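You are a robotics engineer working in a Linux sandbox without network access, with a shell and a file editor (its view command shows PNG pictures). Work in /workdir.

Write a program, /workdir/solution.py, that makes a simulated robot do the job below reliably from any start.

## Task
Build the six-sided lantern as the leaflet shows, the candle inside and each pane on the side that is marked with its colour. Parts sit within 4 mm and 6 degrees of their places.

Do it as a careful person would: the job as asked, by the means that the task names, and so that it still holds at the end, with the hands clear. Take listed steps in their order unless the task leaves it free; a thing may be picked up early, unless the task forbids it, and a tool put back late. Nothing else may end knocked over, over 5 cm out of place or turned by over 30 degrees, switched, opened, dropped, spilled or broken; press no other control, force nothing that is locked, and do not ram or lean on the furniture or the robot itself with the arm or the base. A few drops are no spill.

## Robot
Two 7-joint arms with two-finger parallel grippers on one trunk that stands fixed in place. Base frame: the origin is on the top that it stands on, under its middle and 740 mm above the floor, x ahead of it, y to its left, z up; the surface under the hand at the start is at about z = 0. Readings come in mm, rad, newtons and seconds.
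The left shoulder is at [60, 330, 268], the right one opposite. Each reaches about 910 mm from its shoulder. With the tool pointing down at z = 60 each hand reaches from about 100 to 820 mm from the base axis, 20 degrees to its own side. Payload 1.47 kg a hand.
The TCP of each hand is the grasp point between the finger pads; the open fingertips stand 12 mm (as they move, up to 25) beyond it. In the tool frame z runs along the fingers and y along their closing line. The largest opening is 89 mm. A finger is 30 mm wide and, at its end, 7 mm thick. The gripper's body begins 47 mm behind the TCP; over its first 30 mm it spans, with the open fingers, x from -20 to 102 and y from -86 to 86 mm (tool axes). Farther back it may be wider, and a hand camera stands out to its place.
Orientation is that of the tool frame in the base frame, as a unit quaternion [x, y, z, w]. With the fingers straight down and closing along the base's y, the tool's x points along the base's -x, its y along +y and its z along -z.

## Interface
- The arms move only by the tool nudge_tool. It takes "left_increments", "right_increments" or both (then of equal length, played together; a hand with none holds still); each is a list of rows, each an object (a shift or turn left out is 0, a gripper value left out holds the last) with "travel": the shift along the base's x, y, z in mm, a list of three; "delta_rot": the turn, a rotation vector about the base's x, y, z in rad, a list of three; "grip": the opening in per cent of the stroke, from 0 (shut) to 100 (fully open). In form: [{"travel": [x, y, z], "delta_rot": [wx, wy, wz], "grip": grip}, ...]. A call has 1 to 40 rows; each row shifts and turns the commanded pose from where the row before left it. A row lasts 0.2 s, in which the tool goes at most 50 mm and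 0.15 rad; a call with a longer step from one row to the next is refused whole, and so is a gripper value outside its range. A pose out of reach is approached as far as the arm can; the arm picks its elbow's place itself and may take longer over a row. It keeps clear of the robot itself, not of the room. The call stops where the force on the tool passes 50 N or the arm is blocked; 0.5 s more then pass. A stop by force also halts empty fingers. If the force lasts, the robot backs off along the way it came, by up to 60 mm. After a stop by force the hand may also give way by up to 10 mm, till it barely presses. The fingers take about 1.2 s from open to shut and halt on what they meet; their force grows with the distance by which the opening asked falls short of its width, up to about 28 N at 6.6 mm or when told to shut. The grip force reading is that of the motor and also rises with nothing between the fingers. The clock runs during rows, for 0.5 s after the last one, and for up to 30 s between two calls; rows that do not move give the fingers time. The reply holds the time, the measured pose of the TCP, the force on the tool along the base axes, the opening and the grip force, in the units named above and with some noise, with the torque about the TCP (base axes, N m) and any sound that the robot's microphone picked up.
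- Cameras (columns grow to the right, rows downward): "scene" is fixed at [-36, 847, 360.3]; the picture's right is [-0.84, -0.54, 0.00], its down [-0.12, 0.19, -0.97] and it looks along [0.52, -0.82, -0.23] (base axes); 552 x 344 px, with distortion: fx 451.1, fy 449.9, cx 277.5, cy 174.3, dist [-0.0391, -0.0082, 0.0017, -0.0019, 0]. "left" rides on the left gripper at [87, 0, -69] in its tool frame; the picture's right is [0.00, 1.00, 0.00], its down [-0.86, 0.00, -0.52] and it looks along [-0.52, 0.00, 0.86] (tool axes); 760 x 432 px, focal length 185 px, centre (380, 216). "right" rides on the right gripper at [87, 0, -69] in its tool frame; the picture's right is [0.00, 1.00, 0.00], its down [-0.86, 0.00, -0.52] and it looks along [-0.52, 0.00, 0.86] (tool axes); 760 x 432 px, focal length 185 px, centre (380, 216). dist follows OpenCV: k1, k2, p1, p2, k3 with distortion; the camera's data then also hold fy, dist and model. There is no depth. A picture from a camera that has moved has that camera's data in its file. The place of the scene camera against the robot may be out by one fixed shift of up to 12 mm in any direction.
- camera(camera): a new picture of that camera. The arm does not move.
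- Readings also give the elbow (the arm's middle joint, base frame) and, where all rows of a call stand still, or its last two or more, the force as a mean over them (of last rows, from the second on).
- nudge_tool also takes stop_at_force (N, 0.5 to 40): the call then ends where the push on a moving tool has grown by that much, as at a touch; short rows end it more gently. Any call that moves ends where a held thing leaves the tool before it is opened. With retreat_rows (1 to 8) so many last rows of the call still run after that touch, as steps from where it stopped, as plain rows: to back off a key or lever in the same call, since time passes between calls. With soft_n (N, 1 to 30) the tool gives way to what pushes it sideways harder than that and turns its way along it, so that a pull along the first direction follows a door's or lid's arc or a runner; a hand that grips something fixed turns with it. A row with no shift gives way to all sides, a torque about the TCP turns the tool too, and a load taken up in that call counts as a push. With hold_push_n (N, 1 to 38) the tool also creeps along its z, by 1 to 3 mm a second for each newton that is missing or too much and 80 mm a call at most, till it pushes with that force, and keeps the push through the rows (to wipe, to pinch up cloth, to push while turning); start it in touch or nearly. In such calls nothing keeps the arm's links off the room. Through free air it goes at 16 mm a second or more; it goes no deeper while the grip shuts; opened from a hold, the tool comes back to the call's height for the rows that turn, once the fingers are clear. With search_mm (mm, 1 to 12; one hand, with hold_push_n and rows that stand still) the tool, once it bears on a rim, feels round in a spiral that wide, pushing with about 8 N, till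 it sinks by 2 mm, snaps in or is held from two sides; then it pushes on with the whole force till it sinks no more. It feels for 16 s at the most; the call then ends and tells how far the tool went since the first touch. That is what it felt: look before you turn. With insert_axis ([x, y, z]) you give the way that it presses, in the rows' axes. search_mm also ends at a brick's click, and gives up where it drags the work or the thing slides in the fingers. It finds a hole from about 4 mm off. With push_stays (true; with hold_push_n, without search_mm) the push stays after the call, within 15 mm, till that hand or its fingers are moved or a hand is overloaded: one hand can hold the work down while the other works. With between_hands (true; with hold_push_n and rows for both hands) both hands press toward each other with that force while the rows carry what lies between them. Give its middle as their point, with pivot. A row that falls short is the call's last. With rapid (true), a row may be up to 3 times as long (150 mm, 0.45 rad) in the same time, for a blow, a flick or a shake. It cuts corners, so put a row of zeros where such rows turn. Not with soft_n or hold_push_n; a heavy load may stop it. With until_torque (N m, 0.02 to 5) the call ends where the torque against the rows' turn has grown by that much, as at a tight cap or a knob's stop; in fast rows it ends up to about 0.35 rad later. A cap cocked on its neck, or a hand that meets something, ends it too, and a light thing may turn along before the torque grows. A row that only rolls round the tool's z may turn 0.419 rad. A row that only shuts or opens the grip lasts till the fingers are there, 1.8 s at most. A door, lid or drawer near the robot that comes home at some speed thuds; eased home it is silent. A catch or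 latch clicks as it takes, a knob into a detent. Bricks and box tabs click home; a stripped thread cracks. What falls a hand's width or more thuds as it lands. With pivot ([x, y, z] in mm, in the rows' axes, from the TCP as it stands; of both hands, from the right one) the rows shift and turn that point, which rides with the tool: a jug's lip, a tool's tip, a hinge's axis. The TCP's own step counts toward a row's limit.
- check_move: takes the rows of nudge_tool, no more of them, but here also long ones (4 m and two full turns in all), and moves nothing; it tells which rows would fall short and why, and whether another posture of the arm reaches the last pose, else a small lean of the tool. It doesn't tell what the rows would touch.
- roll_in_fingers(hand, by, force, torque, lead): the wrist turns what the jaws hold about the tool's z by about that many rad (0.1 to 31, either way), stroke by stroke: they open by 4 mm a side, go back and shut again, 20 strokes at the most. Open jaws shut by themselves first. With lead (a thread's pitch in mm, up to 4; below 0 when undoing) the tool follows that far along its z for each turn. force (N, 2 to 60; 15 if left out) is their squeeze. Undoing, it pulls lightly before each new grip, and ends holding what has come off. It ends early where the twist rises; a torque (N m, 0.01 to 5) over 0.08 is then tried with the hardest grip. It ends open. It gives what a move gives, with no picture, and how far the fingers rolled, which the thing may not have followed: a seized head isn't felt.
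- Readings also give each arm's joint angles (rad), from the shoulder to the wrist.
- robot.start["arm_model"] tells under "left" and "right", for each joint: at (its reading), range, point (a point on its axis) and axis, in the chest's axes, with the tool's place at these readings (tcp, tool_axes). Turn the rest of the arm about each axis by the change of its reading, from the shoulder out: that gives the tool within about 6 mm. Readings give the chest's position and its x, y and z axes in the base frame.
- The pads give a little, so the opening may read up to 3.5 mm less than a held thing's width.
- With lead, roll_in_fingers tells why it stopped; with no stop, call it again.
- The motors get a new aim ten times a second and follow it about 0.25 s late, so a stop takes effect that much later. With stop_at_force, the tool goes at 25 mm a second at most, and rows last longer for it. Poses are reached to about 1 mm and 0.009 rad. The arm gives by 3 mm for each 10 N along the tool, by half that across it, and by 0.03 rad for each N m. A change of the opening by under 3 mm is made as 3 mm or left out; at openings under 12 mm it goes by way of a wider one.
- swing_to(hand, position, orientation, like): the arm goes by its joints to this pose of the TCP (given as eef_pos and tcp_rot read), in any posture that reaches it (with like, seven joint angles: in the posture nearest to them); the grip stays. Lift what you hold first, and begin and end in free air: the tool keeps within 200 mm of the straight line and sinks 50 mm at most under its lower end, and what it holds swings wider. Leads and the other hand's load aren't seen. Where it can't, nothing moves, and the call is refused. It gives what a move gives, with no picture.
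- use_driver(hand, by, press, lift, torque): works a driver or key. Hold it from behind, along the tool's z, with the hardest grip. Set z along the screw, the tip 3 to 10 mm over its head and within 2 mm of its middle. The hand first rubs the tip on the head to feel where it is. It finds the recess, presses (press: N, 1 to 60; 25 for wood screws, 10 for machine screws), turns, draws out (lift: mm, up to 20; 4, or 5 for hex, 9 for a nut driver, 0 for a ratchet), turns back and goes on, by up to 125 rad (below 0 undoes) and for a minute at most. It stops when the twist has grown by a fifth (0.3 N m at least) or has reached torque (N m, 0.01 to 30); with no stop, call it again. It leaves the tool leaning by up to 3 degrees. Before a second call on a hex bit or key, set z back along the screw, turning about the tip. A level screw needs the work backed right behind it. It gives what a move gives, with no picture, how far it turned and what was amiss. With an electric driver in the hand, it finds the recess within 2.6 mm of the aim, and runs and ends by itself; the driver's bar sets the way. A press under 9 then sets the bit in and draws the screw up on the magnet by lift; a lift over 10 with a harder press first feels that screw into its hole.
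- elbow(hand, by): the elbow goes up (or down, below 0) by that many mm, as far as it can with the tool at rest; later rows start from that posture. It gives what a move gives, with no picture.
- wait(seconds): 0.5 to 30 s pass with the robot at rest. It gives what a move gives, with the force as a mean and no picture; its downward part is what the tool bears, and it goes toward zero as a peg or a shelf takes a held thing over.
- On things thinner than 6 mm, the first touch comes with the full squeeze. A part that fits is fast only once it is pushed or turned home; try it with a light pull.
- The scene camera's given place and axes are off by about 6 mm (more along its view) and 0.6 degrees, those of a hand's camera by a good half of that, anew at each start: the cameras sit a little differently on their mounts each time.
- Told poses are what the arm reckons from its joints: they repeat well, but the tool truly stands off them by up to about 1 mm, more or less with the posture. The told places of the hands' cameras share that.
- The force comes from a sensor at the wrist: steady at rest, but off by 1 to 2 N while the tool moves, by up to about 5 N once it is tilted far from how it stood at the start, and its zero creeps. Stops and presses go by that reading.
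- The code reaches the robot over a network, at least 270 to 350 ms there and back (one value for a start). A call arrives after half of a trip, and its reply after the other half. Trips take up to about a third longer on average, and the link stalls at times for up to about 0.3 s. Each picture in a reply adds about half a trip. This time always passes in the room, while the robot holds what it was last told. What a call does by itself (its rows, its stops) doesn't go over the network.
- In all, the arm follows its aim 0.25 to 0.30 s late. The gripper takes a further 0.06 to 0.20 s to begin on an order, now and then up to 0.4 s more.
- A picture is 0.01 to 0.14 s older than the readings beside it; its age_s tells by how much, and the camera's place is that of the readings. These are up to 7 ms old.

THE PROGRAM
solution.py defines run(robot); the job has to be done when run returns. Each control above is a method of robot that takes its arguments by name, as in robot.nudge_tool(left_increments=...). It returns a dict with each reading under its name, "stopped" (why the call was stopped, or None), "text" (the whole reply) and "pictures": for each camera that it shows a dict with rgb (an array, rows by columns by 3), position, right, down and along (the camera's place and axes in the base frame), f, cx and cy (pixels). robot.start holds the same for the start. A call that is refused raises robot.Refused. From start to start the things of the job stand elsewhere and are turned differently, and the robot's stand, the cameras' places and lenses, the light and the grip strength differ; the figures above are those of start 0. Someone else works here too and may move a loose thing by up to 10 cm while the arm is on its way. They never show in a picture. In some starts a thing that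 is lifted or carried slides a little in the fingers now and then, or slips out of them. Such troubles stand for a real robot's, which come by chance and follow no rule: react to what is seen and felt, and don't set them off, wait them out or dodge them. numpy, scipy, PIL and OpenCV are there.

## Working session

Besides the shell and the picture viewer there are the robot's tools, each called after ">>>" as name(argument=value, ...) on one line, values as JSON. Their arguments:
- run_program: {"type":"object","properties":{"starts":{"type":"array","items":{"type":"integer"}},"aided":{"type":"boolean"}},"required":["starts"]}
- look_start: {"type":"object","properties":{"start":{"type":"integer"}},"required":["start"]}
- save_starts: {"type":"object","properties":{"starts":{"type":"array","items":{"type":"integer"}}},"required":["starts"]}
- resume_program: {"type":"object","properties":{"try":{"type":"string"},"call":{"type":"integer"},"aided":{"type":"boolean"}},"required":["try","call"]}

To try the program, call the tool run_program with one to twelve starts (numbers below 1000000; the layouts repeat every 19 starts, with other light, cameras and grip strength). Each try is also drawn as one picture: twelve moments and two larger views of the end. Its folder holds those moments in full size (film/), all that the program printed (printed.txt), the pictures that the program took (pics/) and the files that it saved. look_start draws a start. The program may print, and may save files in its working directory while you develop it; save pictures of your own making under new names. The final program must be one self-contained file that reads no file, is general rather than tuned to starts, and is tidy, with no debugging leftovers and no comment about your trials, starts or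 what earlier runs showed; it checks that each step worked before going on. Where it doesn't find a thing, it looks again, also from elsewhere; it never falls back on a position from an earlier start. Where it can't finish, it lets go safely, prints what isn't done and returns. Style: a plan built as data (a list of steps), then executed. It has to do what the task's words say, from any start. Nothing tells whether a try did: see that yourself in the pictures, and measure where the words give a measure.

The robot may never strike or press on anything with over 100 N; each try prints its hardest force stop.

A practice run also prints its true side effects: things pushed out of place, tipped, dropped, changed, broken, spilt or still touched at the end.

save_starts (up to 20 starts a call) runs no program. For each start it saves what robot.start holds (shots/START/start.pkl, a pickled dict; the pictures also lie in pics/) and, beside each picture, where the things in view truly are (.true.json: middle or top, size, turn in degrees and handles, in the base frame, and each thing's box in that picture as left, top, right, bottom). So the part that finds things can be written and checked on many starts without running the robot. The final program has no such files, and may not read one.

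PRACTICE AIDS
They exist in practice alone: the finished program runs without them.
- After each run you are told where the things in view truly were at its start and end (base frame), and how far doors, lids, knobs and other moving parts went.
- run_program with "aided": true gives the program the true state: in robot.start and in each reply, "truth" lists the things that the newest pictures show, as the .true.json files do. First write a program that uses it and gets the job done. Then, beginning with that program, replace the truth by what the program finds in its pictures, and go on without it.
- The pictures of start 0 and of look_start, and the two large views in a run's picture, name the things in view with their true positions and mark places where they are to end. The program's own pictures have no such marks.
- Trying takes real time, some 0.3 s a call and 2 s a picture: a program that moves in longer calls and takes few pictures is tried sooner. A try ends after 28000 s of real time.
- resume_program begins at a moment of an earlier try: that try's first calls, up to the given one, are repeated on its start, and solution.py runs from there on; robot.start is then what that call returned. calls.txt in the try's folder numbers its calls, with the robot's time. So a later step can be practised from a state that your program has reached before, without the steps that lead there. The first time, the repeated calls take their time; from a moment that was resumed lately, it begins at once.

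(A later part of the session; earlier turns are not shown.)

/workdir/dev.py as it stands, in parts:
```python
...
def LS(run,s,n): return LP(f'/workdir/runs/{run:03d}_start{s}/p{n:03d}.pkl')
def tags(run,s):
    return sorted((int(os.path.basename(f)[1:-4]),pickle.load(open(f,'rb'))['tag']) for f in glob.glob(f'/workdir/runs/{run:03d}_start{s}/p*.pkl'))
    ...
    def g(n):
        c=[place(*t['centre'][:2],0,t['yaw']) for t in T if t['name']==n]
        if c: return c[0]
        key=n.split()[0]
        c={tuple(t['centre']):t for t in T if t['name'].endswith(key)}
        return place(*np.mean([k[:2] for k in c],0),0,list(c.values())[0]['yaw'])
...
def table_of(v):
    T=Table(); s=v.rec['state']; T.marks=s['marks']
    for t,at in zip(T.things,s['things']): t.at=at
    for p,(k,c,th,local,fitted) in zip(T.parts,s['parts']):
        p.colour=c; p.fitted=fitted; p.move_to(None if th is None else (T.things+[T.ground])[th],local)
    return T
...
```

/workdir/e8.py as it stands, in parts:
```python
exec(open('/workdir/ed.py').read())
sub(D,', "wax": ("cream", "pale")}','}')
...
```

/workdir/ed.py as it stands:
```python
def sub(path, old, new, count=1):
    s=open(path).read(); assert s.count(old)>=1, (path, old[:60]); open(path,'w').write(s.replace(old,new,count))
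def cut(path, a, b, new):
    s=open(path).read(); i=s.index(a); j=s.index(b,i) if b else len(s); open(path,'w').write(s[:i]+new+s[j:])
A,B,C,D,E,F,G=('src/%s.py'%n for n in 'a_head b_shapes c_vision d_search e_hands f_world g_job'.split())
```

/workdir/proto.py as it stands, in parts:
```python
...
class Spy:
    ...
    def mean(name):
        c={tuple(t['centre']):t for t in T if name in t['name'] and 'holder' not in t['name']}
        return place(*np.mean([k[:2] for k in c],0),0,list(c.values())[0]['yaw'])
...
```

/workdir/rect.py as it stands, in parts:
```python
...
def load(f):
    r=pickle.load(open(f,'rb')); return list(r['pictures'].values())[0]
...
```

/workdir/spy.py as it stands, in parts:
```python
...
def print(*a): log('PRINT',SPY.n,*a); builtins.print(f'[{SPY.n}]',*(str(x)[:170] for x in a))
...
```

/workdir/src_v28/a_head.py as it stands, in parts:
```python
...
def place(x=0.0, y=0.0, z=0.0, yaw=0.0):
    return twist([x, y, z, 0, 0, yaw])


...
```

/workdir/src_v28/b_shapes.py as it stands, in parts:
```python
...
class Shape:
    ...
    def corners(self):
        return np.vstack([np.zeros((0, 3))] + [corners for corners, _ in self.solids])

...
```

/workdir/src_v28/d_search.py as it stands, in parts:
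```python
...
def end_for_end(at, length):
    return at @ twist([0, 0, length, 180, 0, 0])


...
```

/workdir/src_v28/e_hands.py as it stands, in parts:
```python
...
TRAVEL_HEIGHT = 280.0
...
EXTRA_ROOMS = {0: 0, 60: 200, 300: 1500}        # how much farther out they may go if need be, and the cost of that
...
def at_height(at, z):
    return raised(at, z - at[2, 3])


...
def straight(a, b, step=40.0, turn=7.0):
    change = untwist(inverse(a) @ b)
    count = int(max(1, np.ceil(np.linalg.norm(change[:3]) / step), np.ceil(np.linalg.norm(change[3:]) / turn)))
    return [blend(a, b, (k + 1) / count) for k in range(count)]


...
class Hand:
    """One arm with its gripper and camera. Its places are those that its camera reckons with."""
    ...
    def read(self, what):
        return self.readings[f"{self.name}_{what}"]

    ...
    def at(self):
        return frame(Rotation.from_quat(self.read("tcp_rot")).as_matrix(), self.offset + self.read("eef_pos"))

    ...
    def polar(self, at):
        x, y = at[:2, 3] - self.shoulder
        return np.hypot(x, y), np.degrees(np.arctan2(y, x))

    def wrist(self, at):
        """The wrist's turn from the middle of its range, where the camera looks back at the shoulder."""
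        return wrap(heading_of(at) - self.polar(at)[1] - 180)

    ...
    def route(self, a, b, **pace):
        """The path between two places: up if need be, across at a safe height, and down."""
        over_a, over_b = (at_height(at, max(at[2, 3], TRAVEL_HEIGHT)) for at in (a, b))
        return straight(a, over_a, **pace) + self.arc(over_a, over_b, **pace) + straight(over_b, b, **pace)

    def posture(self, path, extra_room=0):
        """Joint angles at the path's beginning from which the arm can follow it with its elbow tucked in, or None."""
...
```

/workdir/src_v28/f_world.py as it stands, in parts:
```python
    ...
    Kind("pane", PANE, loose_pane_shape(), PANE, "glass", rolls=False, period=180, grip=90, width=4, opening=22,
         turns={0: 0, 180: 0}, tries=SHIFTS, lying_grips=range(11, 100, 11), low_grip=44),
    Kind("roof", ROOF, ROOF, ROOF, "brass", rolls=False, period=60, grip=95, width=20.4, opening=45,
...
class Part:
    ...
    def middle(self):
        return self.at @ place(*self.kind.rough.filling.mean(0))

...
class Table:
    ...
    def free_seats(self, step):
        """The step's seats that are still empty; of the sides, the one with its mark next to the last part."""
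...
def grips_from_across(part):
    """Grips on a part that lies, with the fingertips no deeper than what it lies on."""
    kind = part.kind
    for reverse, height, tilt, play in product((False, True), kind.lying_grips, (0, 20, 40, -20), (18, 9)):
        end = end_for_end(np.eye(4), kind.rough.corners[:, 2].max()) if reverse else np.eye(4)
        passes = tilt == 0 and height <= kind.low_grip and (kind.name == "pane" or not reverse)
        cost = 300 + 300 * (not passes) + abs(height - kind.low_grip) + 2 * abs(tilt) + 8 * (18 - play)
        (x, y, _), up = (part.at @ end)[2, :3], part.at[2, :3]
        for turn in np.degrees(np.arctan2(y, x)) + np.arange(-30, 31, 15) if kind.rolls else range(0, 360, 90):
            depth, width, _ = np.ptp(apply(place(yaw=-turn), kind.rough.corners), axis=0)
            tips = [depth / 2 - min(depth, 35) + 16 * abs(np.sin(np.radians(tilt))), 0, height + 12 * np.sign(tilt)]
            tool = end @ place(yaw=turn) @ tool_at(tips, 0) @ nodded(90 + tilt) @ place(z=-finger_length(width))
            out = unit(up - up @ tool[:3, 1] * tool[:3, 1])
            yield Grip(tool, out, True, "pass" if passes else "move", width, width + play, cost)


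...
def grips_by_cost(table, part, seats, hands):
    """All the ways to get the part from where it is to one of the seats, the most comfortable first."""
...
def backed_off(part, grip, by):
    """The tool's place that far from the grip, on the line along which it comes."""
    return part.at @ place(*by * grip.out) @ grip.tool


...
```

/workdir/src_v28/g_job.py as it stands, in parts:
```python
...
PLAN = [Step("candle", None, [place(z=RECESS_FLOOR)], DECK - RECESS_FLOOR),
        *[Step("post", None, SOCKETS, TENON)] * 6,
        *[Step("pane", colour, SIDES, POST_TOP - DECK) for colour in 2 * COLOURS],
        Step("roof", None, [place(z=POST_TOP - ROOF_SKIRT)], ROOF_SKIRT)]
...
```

```bash
cd /workdir && cat > t50.py <<'EOF'
# why is there no pass?  RUN:START:N
exec(open('dev.py').read())
for a in sys.argv[1:]:
    run,s,n=map(int,a.split(':'))
    class R: start=pickle.load(open(f'shots/{s%19}/start.pkl','rb'))
    rd=dict(R.start); H=Hand(R,'left',rd),Hand(R,'right',rd)
    for m,t in tags(run,s):
        if m>=n:
            T=table_of(LS(run,s,m))
            if T.ground.parts: break
    part=T.ground.parts[0]
    seats=T.free_seats([x for x in PLAN if x.kind==part.kind.name and x.colour==part.colour][0])
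    print(a,part.kind.name,part.middle[:3,3].round(),'head',part.at[:3,2].round(2),'rooms',[round(h.elbow_room) for h in H])
    for cost,hand,grip,seat,end in [g for g in grips_by_cost(T,part,seats,H) if g[2].purpose=='pass'][:3]:
        near = backed_off(part, grip, 75); over = at_height(near, max(TRAVEL_HEIGHT, near[2, 3] + 30))
        path = [over] + straight(over, near, 60) + [backed_off(part, grip, 0), near, over]; onward = hand.route(over, end, step=70, turn=25)
        print('  ',hand.name,round(cost),'gc',grip.cost,'r %.0f az %.0f'%hand.polar(over),'wrist %.0f %.0f'%(hand.wrist(over),hand.wrist(end)),[[int(hand.posture(p,r) is not None) for r in EXTRA_ROOMS] for p in (path,onward,path+onward)])
EOF
python3 t50.py 36:52:63 36:52:122 36:52:172 36:52:231 36:52:337 36:54:151 36:56:121 36:48:63 36:48:93 36:49:304 36:54:356; python3 t45.py 36:49:704 36:50:498 36:50:349 36:55:500
```

```text
36:52:63 candle [309. 110.  19.] head [1.   0.06 0.  ] rooms [130, 239]
36:52:122 candle [380. 374.  20.] head [-0.28  0.96 -0.06] rooms [130, 239]
   left 465 gc 300 r 328 az 4 wrist 103 -44 [[1, 1, 1], [0, 0, 0], [0, 0, 0]]
   left 500 gc 300 r 349 az 5 wrist 102 -44 [[1, 1, 1], [0, 0, 0], [0, 0, 0]]
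   left 501 gc 300 r 307 az 3 wrist 104 -44 [[0, 0, 0], [0, 0, 0], [0, 0, 0]]
36:52:172 candle [328. 359.  20.] head [-0.29  0.95 -0.08] rooms [130, 239]
   left 526 gc 300 r 275 az 1 wrist 106 -44 [[1, 1, 1], [0, 0, 0], [0, 0, 0]]
   left 534 gc 300 r 296 az 2 wrist 104 -44 [[1, 1, 1], [0, 0, 0], [0, 0, 0]]
   left 564 gc 372 r 275 az 1 wrist 106 -44 [[1, 1, 1], [0, 0, 0], [0, 0, 0]]
36:52:231 candle [300. 434.  19.] head [-0.49  0.87  0.  ] rooms [130, 239]
   left 454 gc 300 r 265 az 18 wrist 101 -44 [[1, 1, 1], [0, 0, 0], [0, 0, 0]]
   left 526 gc 372 r 265 az 18 wrist 101 -44 [[1, 1, 1], [0, 0, 0], [0, 0, 0]]
   right 946 gc 300 r 784 az 71 wrist 48 44 [[0, 0, 0], [0, 0, 0], [0, 0, 0]]
36:52:337 candle [381. 445.  20.] head [-0.41  0.91  0.07] rooms [130, 239]
   left 464 gc 300 r 344 az 16 wrist 98 -44 [[1, 1, 1], [0, 0, 0], [0, 0, 0]]
   left 536 gc 372 r 344 az 16 wrist 98 -44 [[1, 1, 1], [0, 0, 0], [0, 0, 0]]
   right 918 gc 300 r 822 az 66 wrist 48 44 [[0, 0, 0], [0, 0, 0], [0, 0, 0]]
36:54:151 post [384. 333.   9.] head [-0.18  0.98 -0.  ] rooms [154, 192]
36:56:121 post [363. 305.   9.] head [-0.09  1.    0.  ] rooms [130, 257]
   left 454 gc 300 r 306 az -7 wrist 102 -44 [[1, 1, 1], [0, 0, 0], [0, 0, 0]]
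   left 466 gc 311 r 308 az -9 wrist 104 -44 [[1, 1, 1], [0, 0, 0], [0, 0, 0]]
   left 478 gc 322 r 311 az -11 wrist 106 -44 [[1, 1, 1], [0, 0, 0], [0, 0, 0]]
36:48:63 candle [239. -45.  19.] head [ 0.99 -0.16  0.  ] rooms [160, 249]
   right 439 gc 300 r 328 az 62 wrist -71 44 [[1, 1, 1], [0, 0, 0], [0, 0, 0]]
   left 507 gc 300 r 402 az -67 wrist 58 -44 [[1, 1, 1], [0, 0, 0], [0, 0, 0]]
   right 511 gc 372 r 328 az 62 wrist -71 44 [[1, 1, 1], [0, 0, 0], [0, 0, 0]]
36:48:93 candle [ 409. -341.   21.] head [ 0.51 -0.86  0.1 ] rooms [160, 249]
   right 451 gc 300 r 336 az 2 wrist -61 44 [[1, 1, 1], [0, 0, 0], [0, 0, 0]]
   right 523 gc 372 r 336 az 2 wrist -61 44 [[1, 1, 1], [0, 0, 0], [0, 0, 0]]
   left 838 gc 300 r 731 az -63 wrist 3 -44 [[0, 0, 0], [0, 0, 0], [0, 0, 0]]
36:49:304 post [260.  93.   9.] head [-0.19 -0.98 -0.  ] rooms [130, 305]
36:54:356 post [447. 100.   9.] head [0.89 0.45 0.  ] rooms [154, 192]
   left 468 gc 333 r 428 az -36 wrist 62 -44 [[1, 1, 1], [0, 0, 0], [0, 0, 0]]
   left 479 gc 344 r 423 az -37 wrist 64 -44 [[1, 1, 1], [0, 0, 0], [0, 0, 0]]
   left 540 gc 405 r 428 az -36 wrist 62 -44 [[1, 1, 1], [0, 0, 0], [0, 0, 0]]Traceback (most recent call last):
  File "/workdir/t45.py", line 13, in <module>
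    part=T.ground.parts[0]
         ^
NameError: name 'T' is not defined. Did you mean: 't'?
```

View /workdir/v.png

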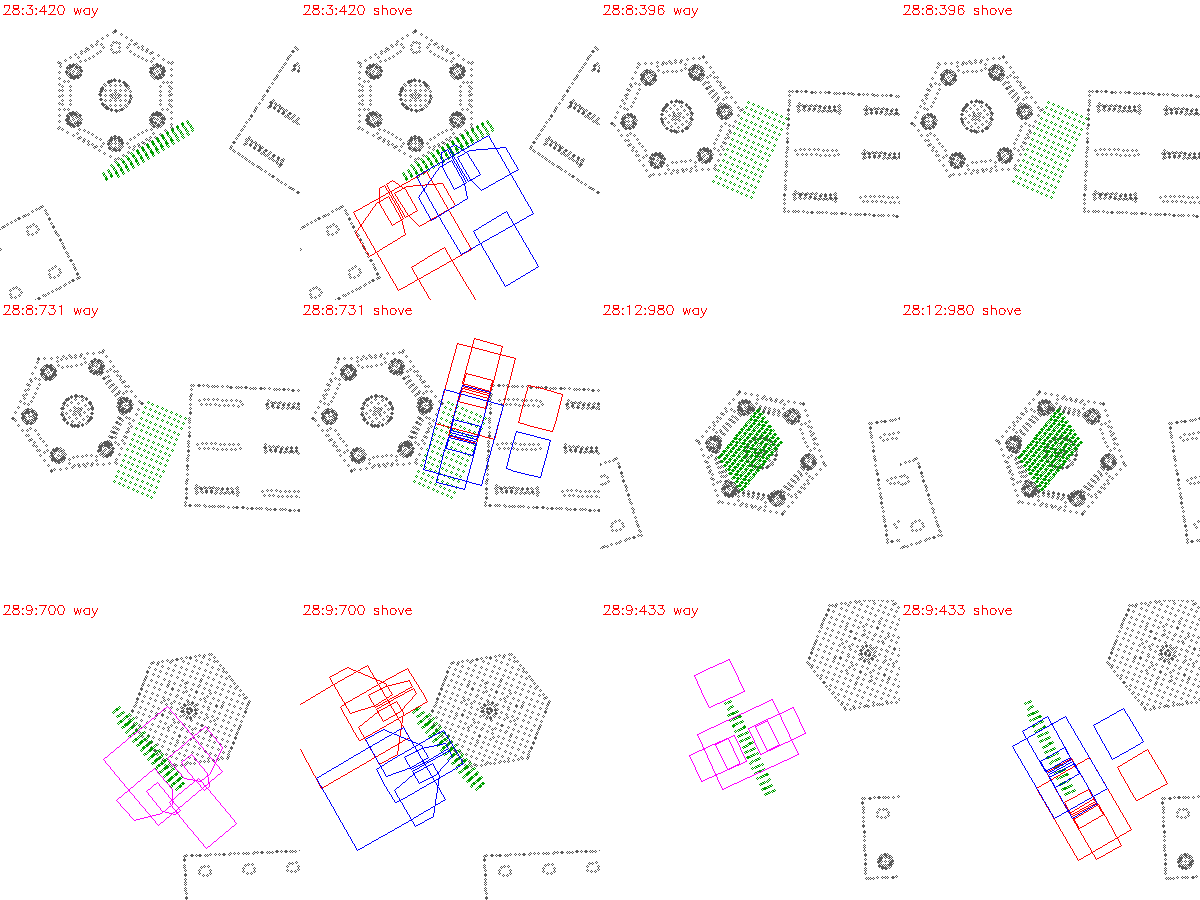

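```bash
cd /workdir && cat > e_.py <<'EOF'
exec(open('/workdir/ed.py').read())
sub(F,'''        onward = hand.route(over, end, step=70, turn=25)
''','''        onward = hand.route(over, end, step=70, turn=25) if seat else []
''')
sub(F,'''    kind = part.kind
    for reverse, height, tilt, play in product((False, True), kind.lying_grips, (0, 20, 40, -20), (18, 9)):
        end = end_for_end(np.eye(4), kind.rough.corners[:, 2].max()) if reverse else np.eye(4)
''','''    kind, length = part.kind, part.kind.rough.corners[:, 2].max()
    for reverse, from_foot, tilt, play in product((False, True), kind.lying_grips, (0, 20, 40, -20), (18, 9)):
        end, height = (end_for_end(np.eye(4), length), length - from_foot) if reverse else (np.eye(4), from_foot)
''')
sub(F,'''        cost = 300 + 300 * (not passes) + abs(height - kind.low_grip) + 2 * abs(tilt) + 8 * (18 - play)
''','''        cost = 300 + kind.low_grip - height if passes else 600 + abs(from_foot - np.mean(kind.lying_grips))
        cost += 2 * abs(tilt) + 8 * (18 - play)
''')
sub(F,'lying_grips=range(11, 100, 11), low_grip=44','lying_grips=range(10, 99, 11), low_grip=43')
EOF
python3 e_.py; sed -i 's/    for m,t in tags(run,s):\n        if m>=n:/X/' t45.py; python3 - <<'EOF'
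s=open('/workdir/t45.py').read()
s=s.replace("    part=T.ground.parts[0]\n","    part=T.ground.parts[0]\n    if '=' in os.environ.get('FIX','') and run==36 and s==49: part.local=place(237,-29,0,0)@place(*-part.middle[:2,3],77-part.middle[2,3])@part.local\n")
open('/workdir/t45.py','w').write(s)
EOF
python3 t45.py 36:49:612 36:49:680 36:50:498 36:50:349 36:55:500 36:55:685
```

```text
36:49:612 616 pane [238. -29.  90.] lean 8 way ('left', array([ 1.29, -0.13,  0.23,  2.14, -0.66,  1.45, -1.05]), ('move', np.float64(724.0)), 'lean 42') 0.2s
36:49:612 616 pane [238. -29.  90.] lean 8 shove None 0.0s
36:49:680 682 pane [244. -21.  86.] lean 11 way None 0.2s
36:49:680 682 pane [244. -21.  86.] lean 11 shove None 3.2s
36:50:498 501 pane [326.  58.  45.] lean 90 way None 0.3s
36:50:498 501 pane [326.  58.  45.] lean 90 shove None 0.8s
36:50:349 352 pane [380. -84.  50.] lean 90 way None 0.3s
36:50:349 352 pane [380. -84.  50.] lean 90 shove None 6.8s
36:55:500 503 pane [470. -57.   2.] lean 90 way None 0.3s
36:55:500 503 pane [470. -57.   2.] lean 90 shove None 2.3s
36:55:685 695 pane [472. -57.   2.] lean 90 way ('right', array([ 0.65,  0.01,  0.  ,  1.88, -0.  ,  1.25,  1.17]), ('pass', 322), 'lean 0') 0.4s
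36:55:685 695 pane [472. -57.   2.] lean 90 shove ('right', array([ 0.67, -0.19,  0.  ,  2.09, -0.  ,  1.24,  1.98]), None, 'lean 0') 0.4s
```

View /workdir/v.png

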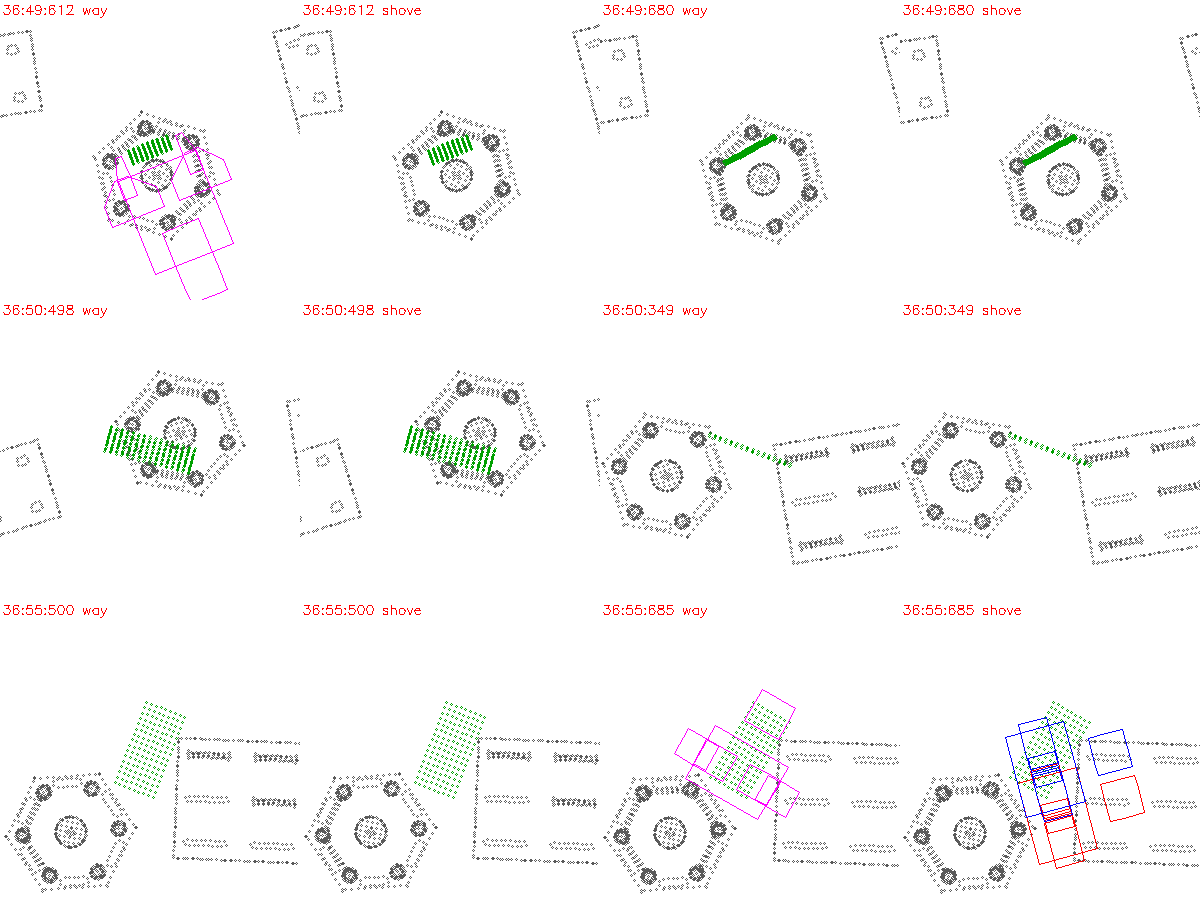

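```bash
cd /workdir; wc -l src/*.py; cat mk.sh; cat src/a_head.py; cat src/b_shapes.py
```

```text
   80 src/a_head.py
  203 src/b_shapes.py
  145 src/c_vision.py
  282 src/d_search.py
  334 src/e_hands.py
  471 src/f_world.py
  423 src/g_job.py
 1938 total
#!/bin/bash
cd /workdir; cat src/[a-y]_*.py > solution.py; for f in "$@"; do cat $f >> solution.py; done; python3 -c "import ast;ast.parse(open('solution.py').read())"; wc -l solution.py
"""Builds the six-sided lantern: candle, six posts, six panes, roof.

Every part is found with the hand cameras by fitting its known shape to the pictures. Lengths are in mm, angles
in degrees, and a place is a 4 x 4 matrix in the base frame.
"""
from collections import namedtuple
from contextlib import suppress
from dataclasses import dataclass
from functools import cache, cached_property, partial
from itertools import chain, islice, permutations, product

import cv2
import numpy as np
from scipy.ndimage import gaussian_filter, gaussian_filter1d
from scipy.spatial import ConvexHull, cKDTree
from scipy.spatial.transform import Rotation


# ---------------------------------------------------------------- places

def place(x=0.0, y=0.0, z=0.0, yaw=0.0):
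    return twist([x, y, z, 0, 0, yaw])


def twist(step):
    """The place given by a shift and a rotation vector."""
    return frame(Rotation.from_rotvec(np.array(step[3:], float), degrees=True).as_matrix(), step[:3])


def frame(axes, origin):
    out = np.eye(4)
    out[:3, :3], out[:3, 3] = axes, origin
    return out


def untwist(at):
    return np.r_[at[:3, 3], Rotation.from_matrix(at[:3, :3]).as_rotvec(degrees=True)]


def inverse(at):
    return frame(at[:3, :3].T, -at[:3, :3].T @ at[:3, 3])


def apply(at, points):
    return np.asarray(points, float) @ at[:3, :3].T + at[:3, 3]


def yaw_of(at):
    return np.degrees(np.arctan2(at[1, 0], at[0, 0]))


def lean_of(at):
    return np.degrees(np.arccos(min(1.0, abs(at[2, 2]))))


def wrap(angle, period=360):
    return (angle + period / 2) % period - period / 2


def gap(a, b):
    """Level distance between two places."""
    return np.linalg.norm(a[:2, 3] - b[:2, 3])


def unit(vector):
    return vector / (np.linalg.norm(vector) + 1e-9)


def ring(radius, z, corners=24):
    turn = np.arange(corners) * 2 * np.pi / corners
    return np.column_stack([radius * np.cos(turn), radius * np.sin(turn), np.full(corners, float(z))])


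def oblong(x0, x1, half_y, z):
    return np.array([[x0, -half_y, z], [x1, -half_y, z], [x1, half_y, z], [x0, half_y, z]], float)


def block(x, y, z):
    return np.array([[a, b, c] for a in x for b in y for c in z], float)


# ---------------------------------------------------------------- the kit

class Shape:
    """A rigid thing in its own frame: sharp edges, round rods, clear slabs, convex solids and patches of colour."""

    def __init__(self):
        self.edges = np.zeros((0, 2, 3))
        self.rods, self.slabs, self.solids, self.patches = [], [], [], []

    def line(self, a, b, spacing=4.0):
        a, b = np.array(a, float), np.array(b, float)
        length = np.linalg.norm(b - a)
        count = max(1, round(length / spacing))
        points = a + (b - a) * ((np.arange(count) + 1) / (count + 1))[:, None]
        self.edges = np.vstack([self.edges, np.stack([points, np.tile((b - a) / length, (count, 1))], 1)])
        return self

    def loop(self, corners, spacing=4.0):
        for a, b in zip(corners, np.roll(corners, -1, 0)):
            self.line(a, b, spacing)
        return self

    def rod(self, radius, low, high):
        self.rods.append((np.eye(4), radius, low, high))
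        return self

    def slab(self, middle, half):
        self.slabs.append((middle, np.array(half)))
        return self.solid(apply(middle, block(*[(-h, h) for h in half])))

    def solid(self, *corners):
        corners = np.vstack(corners)
        self.solids.append((corners, np.unique(ConvexHull(corners).equations.round(5), axis=0)))
        return self

    def patch(self, colour, points, weight=1.0):
        self.patches.append((colour, np.array(points, float), weight))
        return self

    def add(self, other, at):
        moved = np.stack([apply(at, other.edges[:, 0]), other.edges[:, 1] @ at[:3, :3].T], 1)
        self.edges = np.vstack([self.edges, moved])
        self.rods += [(at @ rod[0], *rod[1:]) for rod in other.rods]
        self.slabs += [(at @ middle, half) for middle, half in other.slabs]
        self.solids += [(apply(at, corners), faces @ inverse(at)) for corners, faces in other.solids]
        self.patches += [(colour, apply(at, points), weight) for colour, points, weight in other.patches]
        return self

    @property
    def corners(self):
        return np.vstack([np.zeros((0, 3))] + [corners for corners, _ in self.solids])

    def clearance(self, points):
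        """About how far each point is from the solids; below 0 inside them."""
        return np.min([(points @ faces[:, :3].T + faces[:, 3]).max(-1) for _, faces in self.solids], 0)

    @cached_property
    def filling(self):
        """Points all through the solids."""
        low, high = self.corners.min(0), self.corners.max(0)
        points = block(*(np.linspace(a, b, 3 + int((b - a) / 8)) for a, b in zip(low, high)))
        return points[self.clearance(points) < 0.5]

    def outline(self, eye):
        """Points and directions of all the edges, with the outlines of rods and slabs as seen from the eye."""
        found = [self.edges]
        for at, radius, low, high in self.rods:
            x, y, _ = apply(inverse(at), eye)
            if np.hypot(x, y) > 1.5 * radius:
                for side in (-1, 1):
                    turn = np.arctan2(y, x) + side * np.arccos(radius / np.hypot(x, y))
                    spot = radius * np.cos(turn), radius * np.sin(turn)
                    found.append(Shape().line(*apply(at, [(*spot, low), (*spot, high)])).edges)
        for at, half in self.slabs:
            for corner, axis in product(block(*[(-h, h) for h in half]), range(3)):
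                facing = np.delete(np.sign(corner) * apply(inverse(at), eye) > half, axis)
                if corner[axis] < 0 and facing.sum() == 1:
                    found.append(Shape().line(*apply(at, [corner, corner + 2 * half * np.eye(3)[axis]])).edges)
        found = np.vstack(found)
        return found[:, 0], found[:, 1]


DECK = 22.0                 # top of the plinth and of the post holder
POST_CIRCLE = 60.2
POST_LENGTH, TENON = 124.0, 14.0
PANE_WIDTH, PANE_HEIGHT = 51.0, 108.0
SLOT_FLOOR = 8.0            # where posts and panes stand in their holders
CANDLE_HEIGHT, RECESS_FLOOR = 48.5, 8.0
ROOF_SKIRT = 10.0
POST_TOP = DECK + POST_LENGTH - TENON

MARK = block([61.8], [-12, -4, 4, 12], [DECK])
PANE_FACE = block([-18, -6, 6, 18], [0], [55, 70, 85, 100])
POST_MIDDLE = ring(1.5, POST_LENGTH, 9)
NOTCHES = [apply(place(yaw=yaw), block([5, 5.8, 6.5], [-1, 0, 1], [POST_LENGTH])) for yaw in (120, -120, 60, -60)]
SOCKETS = [place(yaw=60 * k) @ place(POST_CIRCLE, 0, DECK - TENON) for k in range(6)]
SIDES = [place(yaw=60 * k + 30) @ place(POST_CIRCLE * np.cos(np.pi / 6), 0, DECK, 90) for k in range(6)]
POST_SLOTS = [place(x, y, SLOT_FLOOR) for y in (30, -30) for x in (55, 0, -55)]
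PANE_SLOTS = [place(x, y, SLOT_FLOOR) for x in (-42, 42) for y in (-55, 0, 55)]


def plinth_shape():
    shape = Shape().loop(ring(80.35, DECK, 6)).loop(ring(19.75, DECK, 36))
    shape.solid(ring(80.35, DECK, 6), ring(82, 0, 6))
    for k in range(6):
        corner, side = place(yaw=60 * k), place(yaw=60 * k + 30)
        shape.loop(apply(corner, oblong(53.4, 67.0, 5.3, DECK)), 3)
        shape.loop(apply(side, oblong(56.7, 66.85, 17.15, DECK)), 3)
        shape.patch("mark", apply(side, MARK))
        shape.patch("warm", apply(corner, [(30, 0, DECK), (45, 0, DECK), (40, 23, DECK), (72, 0, DECK)]))
        shape.patch("table", apply(side, block([82], [-30, -10, 10, 30], [0])))
    return shape


def plain_post_shape():
    shape = Shape().rod(8.9, TENON, POST_LENGTH - 2)
    shape.solid(ring(9, TENON, 12), ring(9, POST_LENGTH - 2, 12), ring(7, POST_LENGTH, 12))
    return shape.patch("brass", block([0], [0], [45, 70, 95, 120]), 0.5)


def standing_post_shape():
    return plain_post_shape().loop(ring(9, POST_LENGTH - 1.8))


def round_post_shape():
    """A post of which it is not known how it is turned about its axis."""
    shape = plain_post_shape().rod(4.5, 0, TENON).solid(ring(4.5, 0, 12), ring(4.5, TENON, 12))
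    return shape.loop(ring(4.5, 0, 12)).loop(ring(8.9, TENON, 16)).loop(ring(9, POST_LENGTH - 1.8, 16))


def post_shape():
    """A post from close by, with its tenon and its two grooves."""
    shape = plain_post_shape().loop(oblong(-5.3, 5.3, 4.0, 0), 1.5).solid(block([-5.3, 5.3], [-4, 4], [0, TENON]))
    for radius, z in ((8.9, TENON), (9, POST_LENGTH - 2), (7, POST_LENGTH)):
        rim = ring(radius, z)
        for k in sorted(set(range(24)) - {7, 8, 15, 16}):
            shape.line(rim[k], rim[(k + 1) % 24])
    for groove in (place(yaw=120), place(yaw=-120)):
        shape.line(*apply(groove, block([4.15], [-2.25, 2.25], [POST_LENGTH])), 1.5)
        for y in (-2.25, 2.25):
            shape.line(*apply(groove, block([8.7], [y], [TENON, POST_LENGTH - 2])))
            shape.line(*apply(groove, block([4.15, 6.6], [y], [POST_LENGTH])), 1.2)
    return shape


def loose_pane_shape():
    """A pane with play in its slot: it hides what is behind it, but its edges tell nothing."""
    half = PANE_WIDTH / 2
    shape = Shape().solid(block([-half, half], [-2, 2], [0, 16]), block([-half, half], [-5, 5], [PANE_HEIGHT]))
    return shape.patch("glass", block([-18, 18], [0], [55, 95]))


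def holder_shape(half_x, half_y, top, slots, slot_x, slot_y):
    shape = Shape().loop(oblong(-half_x, half_x, half_y, top), 3).loop(oblong(-half_x, half_x, half_y, 0), 5)
    for slot in slots:
        shape.loop(apply(slot, oblong(-slot_x, slot_x, slot_y, top - SLOT_FLOOR)), 3)
    shape.solid(block([-half_x, half_x], [-half_y, half_y], [0, top]))
    for colour, grow, z in (("wood", -7, top), ("table", 9, 0)):
        rim = Shape().loop(oblong(-half_x - grow, half_x + grow, half_y + grow, z), 20)
        shape.patch(colour, rim.edges[:, 0])
    return shape


def candle_shape():
    shape = Shape().rod(19, 2, CANDLE_HEIGHT).loop(ring(19, CANDLE_HEIGHT, 36)).loop(ring(18.7, 0.5, 36))
    shape.solid(ring(18.7, 0), ring(19, CANDLE_HEIGHT)).solid(ring(4, CANDLE_HEIGHT, 6), ring(4, 68, 6))
    return shape.patch("cream", ring(13, CANDLE_HEIGHT, 12)).patch("table", ring(30, CANDLE_HEIGHT, 12))


def roof_shape():
    shape = Shape().loop(ring(76, 14, 6), 3).rod(8, 70, 88)
    shape.solid(ring(76, 0, 6), ring(76, 14, 6), ring(42, 32, 6))
    shape.solid(ring(34, 32, 12), ring(34, 45, 12), ring(24, 60, 12), ring(8, 68, 12))
    shape.solid(ring(8, 68, 12), ring(10, 92, 12), ring(3, 102, 12))
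    for k in range(6):
        shape.patch("brass", apply(place(yaw=60 * k), [(66, 0, 18), (50, 29, 18), (45, 0, 30), (15, 0, 64)]))
        shape.patch("table", apply(place(yaw=60 * k + 30), block([76], [-28, 0, 28], [0])))
    return shape


POST, CANDLE, ROOF = post_shape(), candle_shape(), roof_shape()
PANE = Shape().slab(place(z=PANE_HEIGHT / 2), [PANE_WIDTH / 2, 2, PANE_HEIGHT / 2])
POST_HOLDER = holder_shape(80, 50, DECK, POST_SLOTS, 6.8, 5.3)
PANE_HOLDER = holder_shape(80, 75, 24, PANE_SLOTS, 27, 3.2)


def finger_length(opening):
    """How far the fingertips stand beyond the TCP."""
    return np.sqrt(55 ** 2 - (opening / 2 - 8) ** 2) - 29.5


def gripper_shape(opening):
    """The hand in its tool frame."""
    shape = Shape().solid(block([-38, 38], [-52, 52], [-150, -47]))
    inner, tip = opening / 2 + 1.5, finger_length(opening)
    for side in (-1, 1):
        shape.solid(block([-16, 16], [side * inner, side * (inner + 8)], [tip]),
                    block([-17, 17], [side * inner, side * (inner + 17)], [tip - 42]))
        shape.solid(block([-18, 18], [side * (inner + 3), side * (inner + 20)], [tip - 40]),
                    block([-18, 18], [side * 10, side * (inner / 2 + 62)], [-60]))
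    return shape
```

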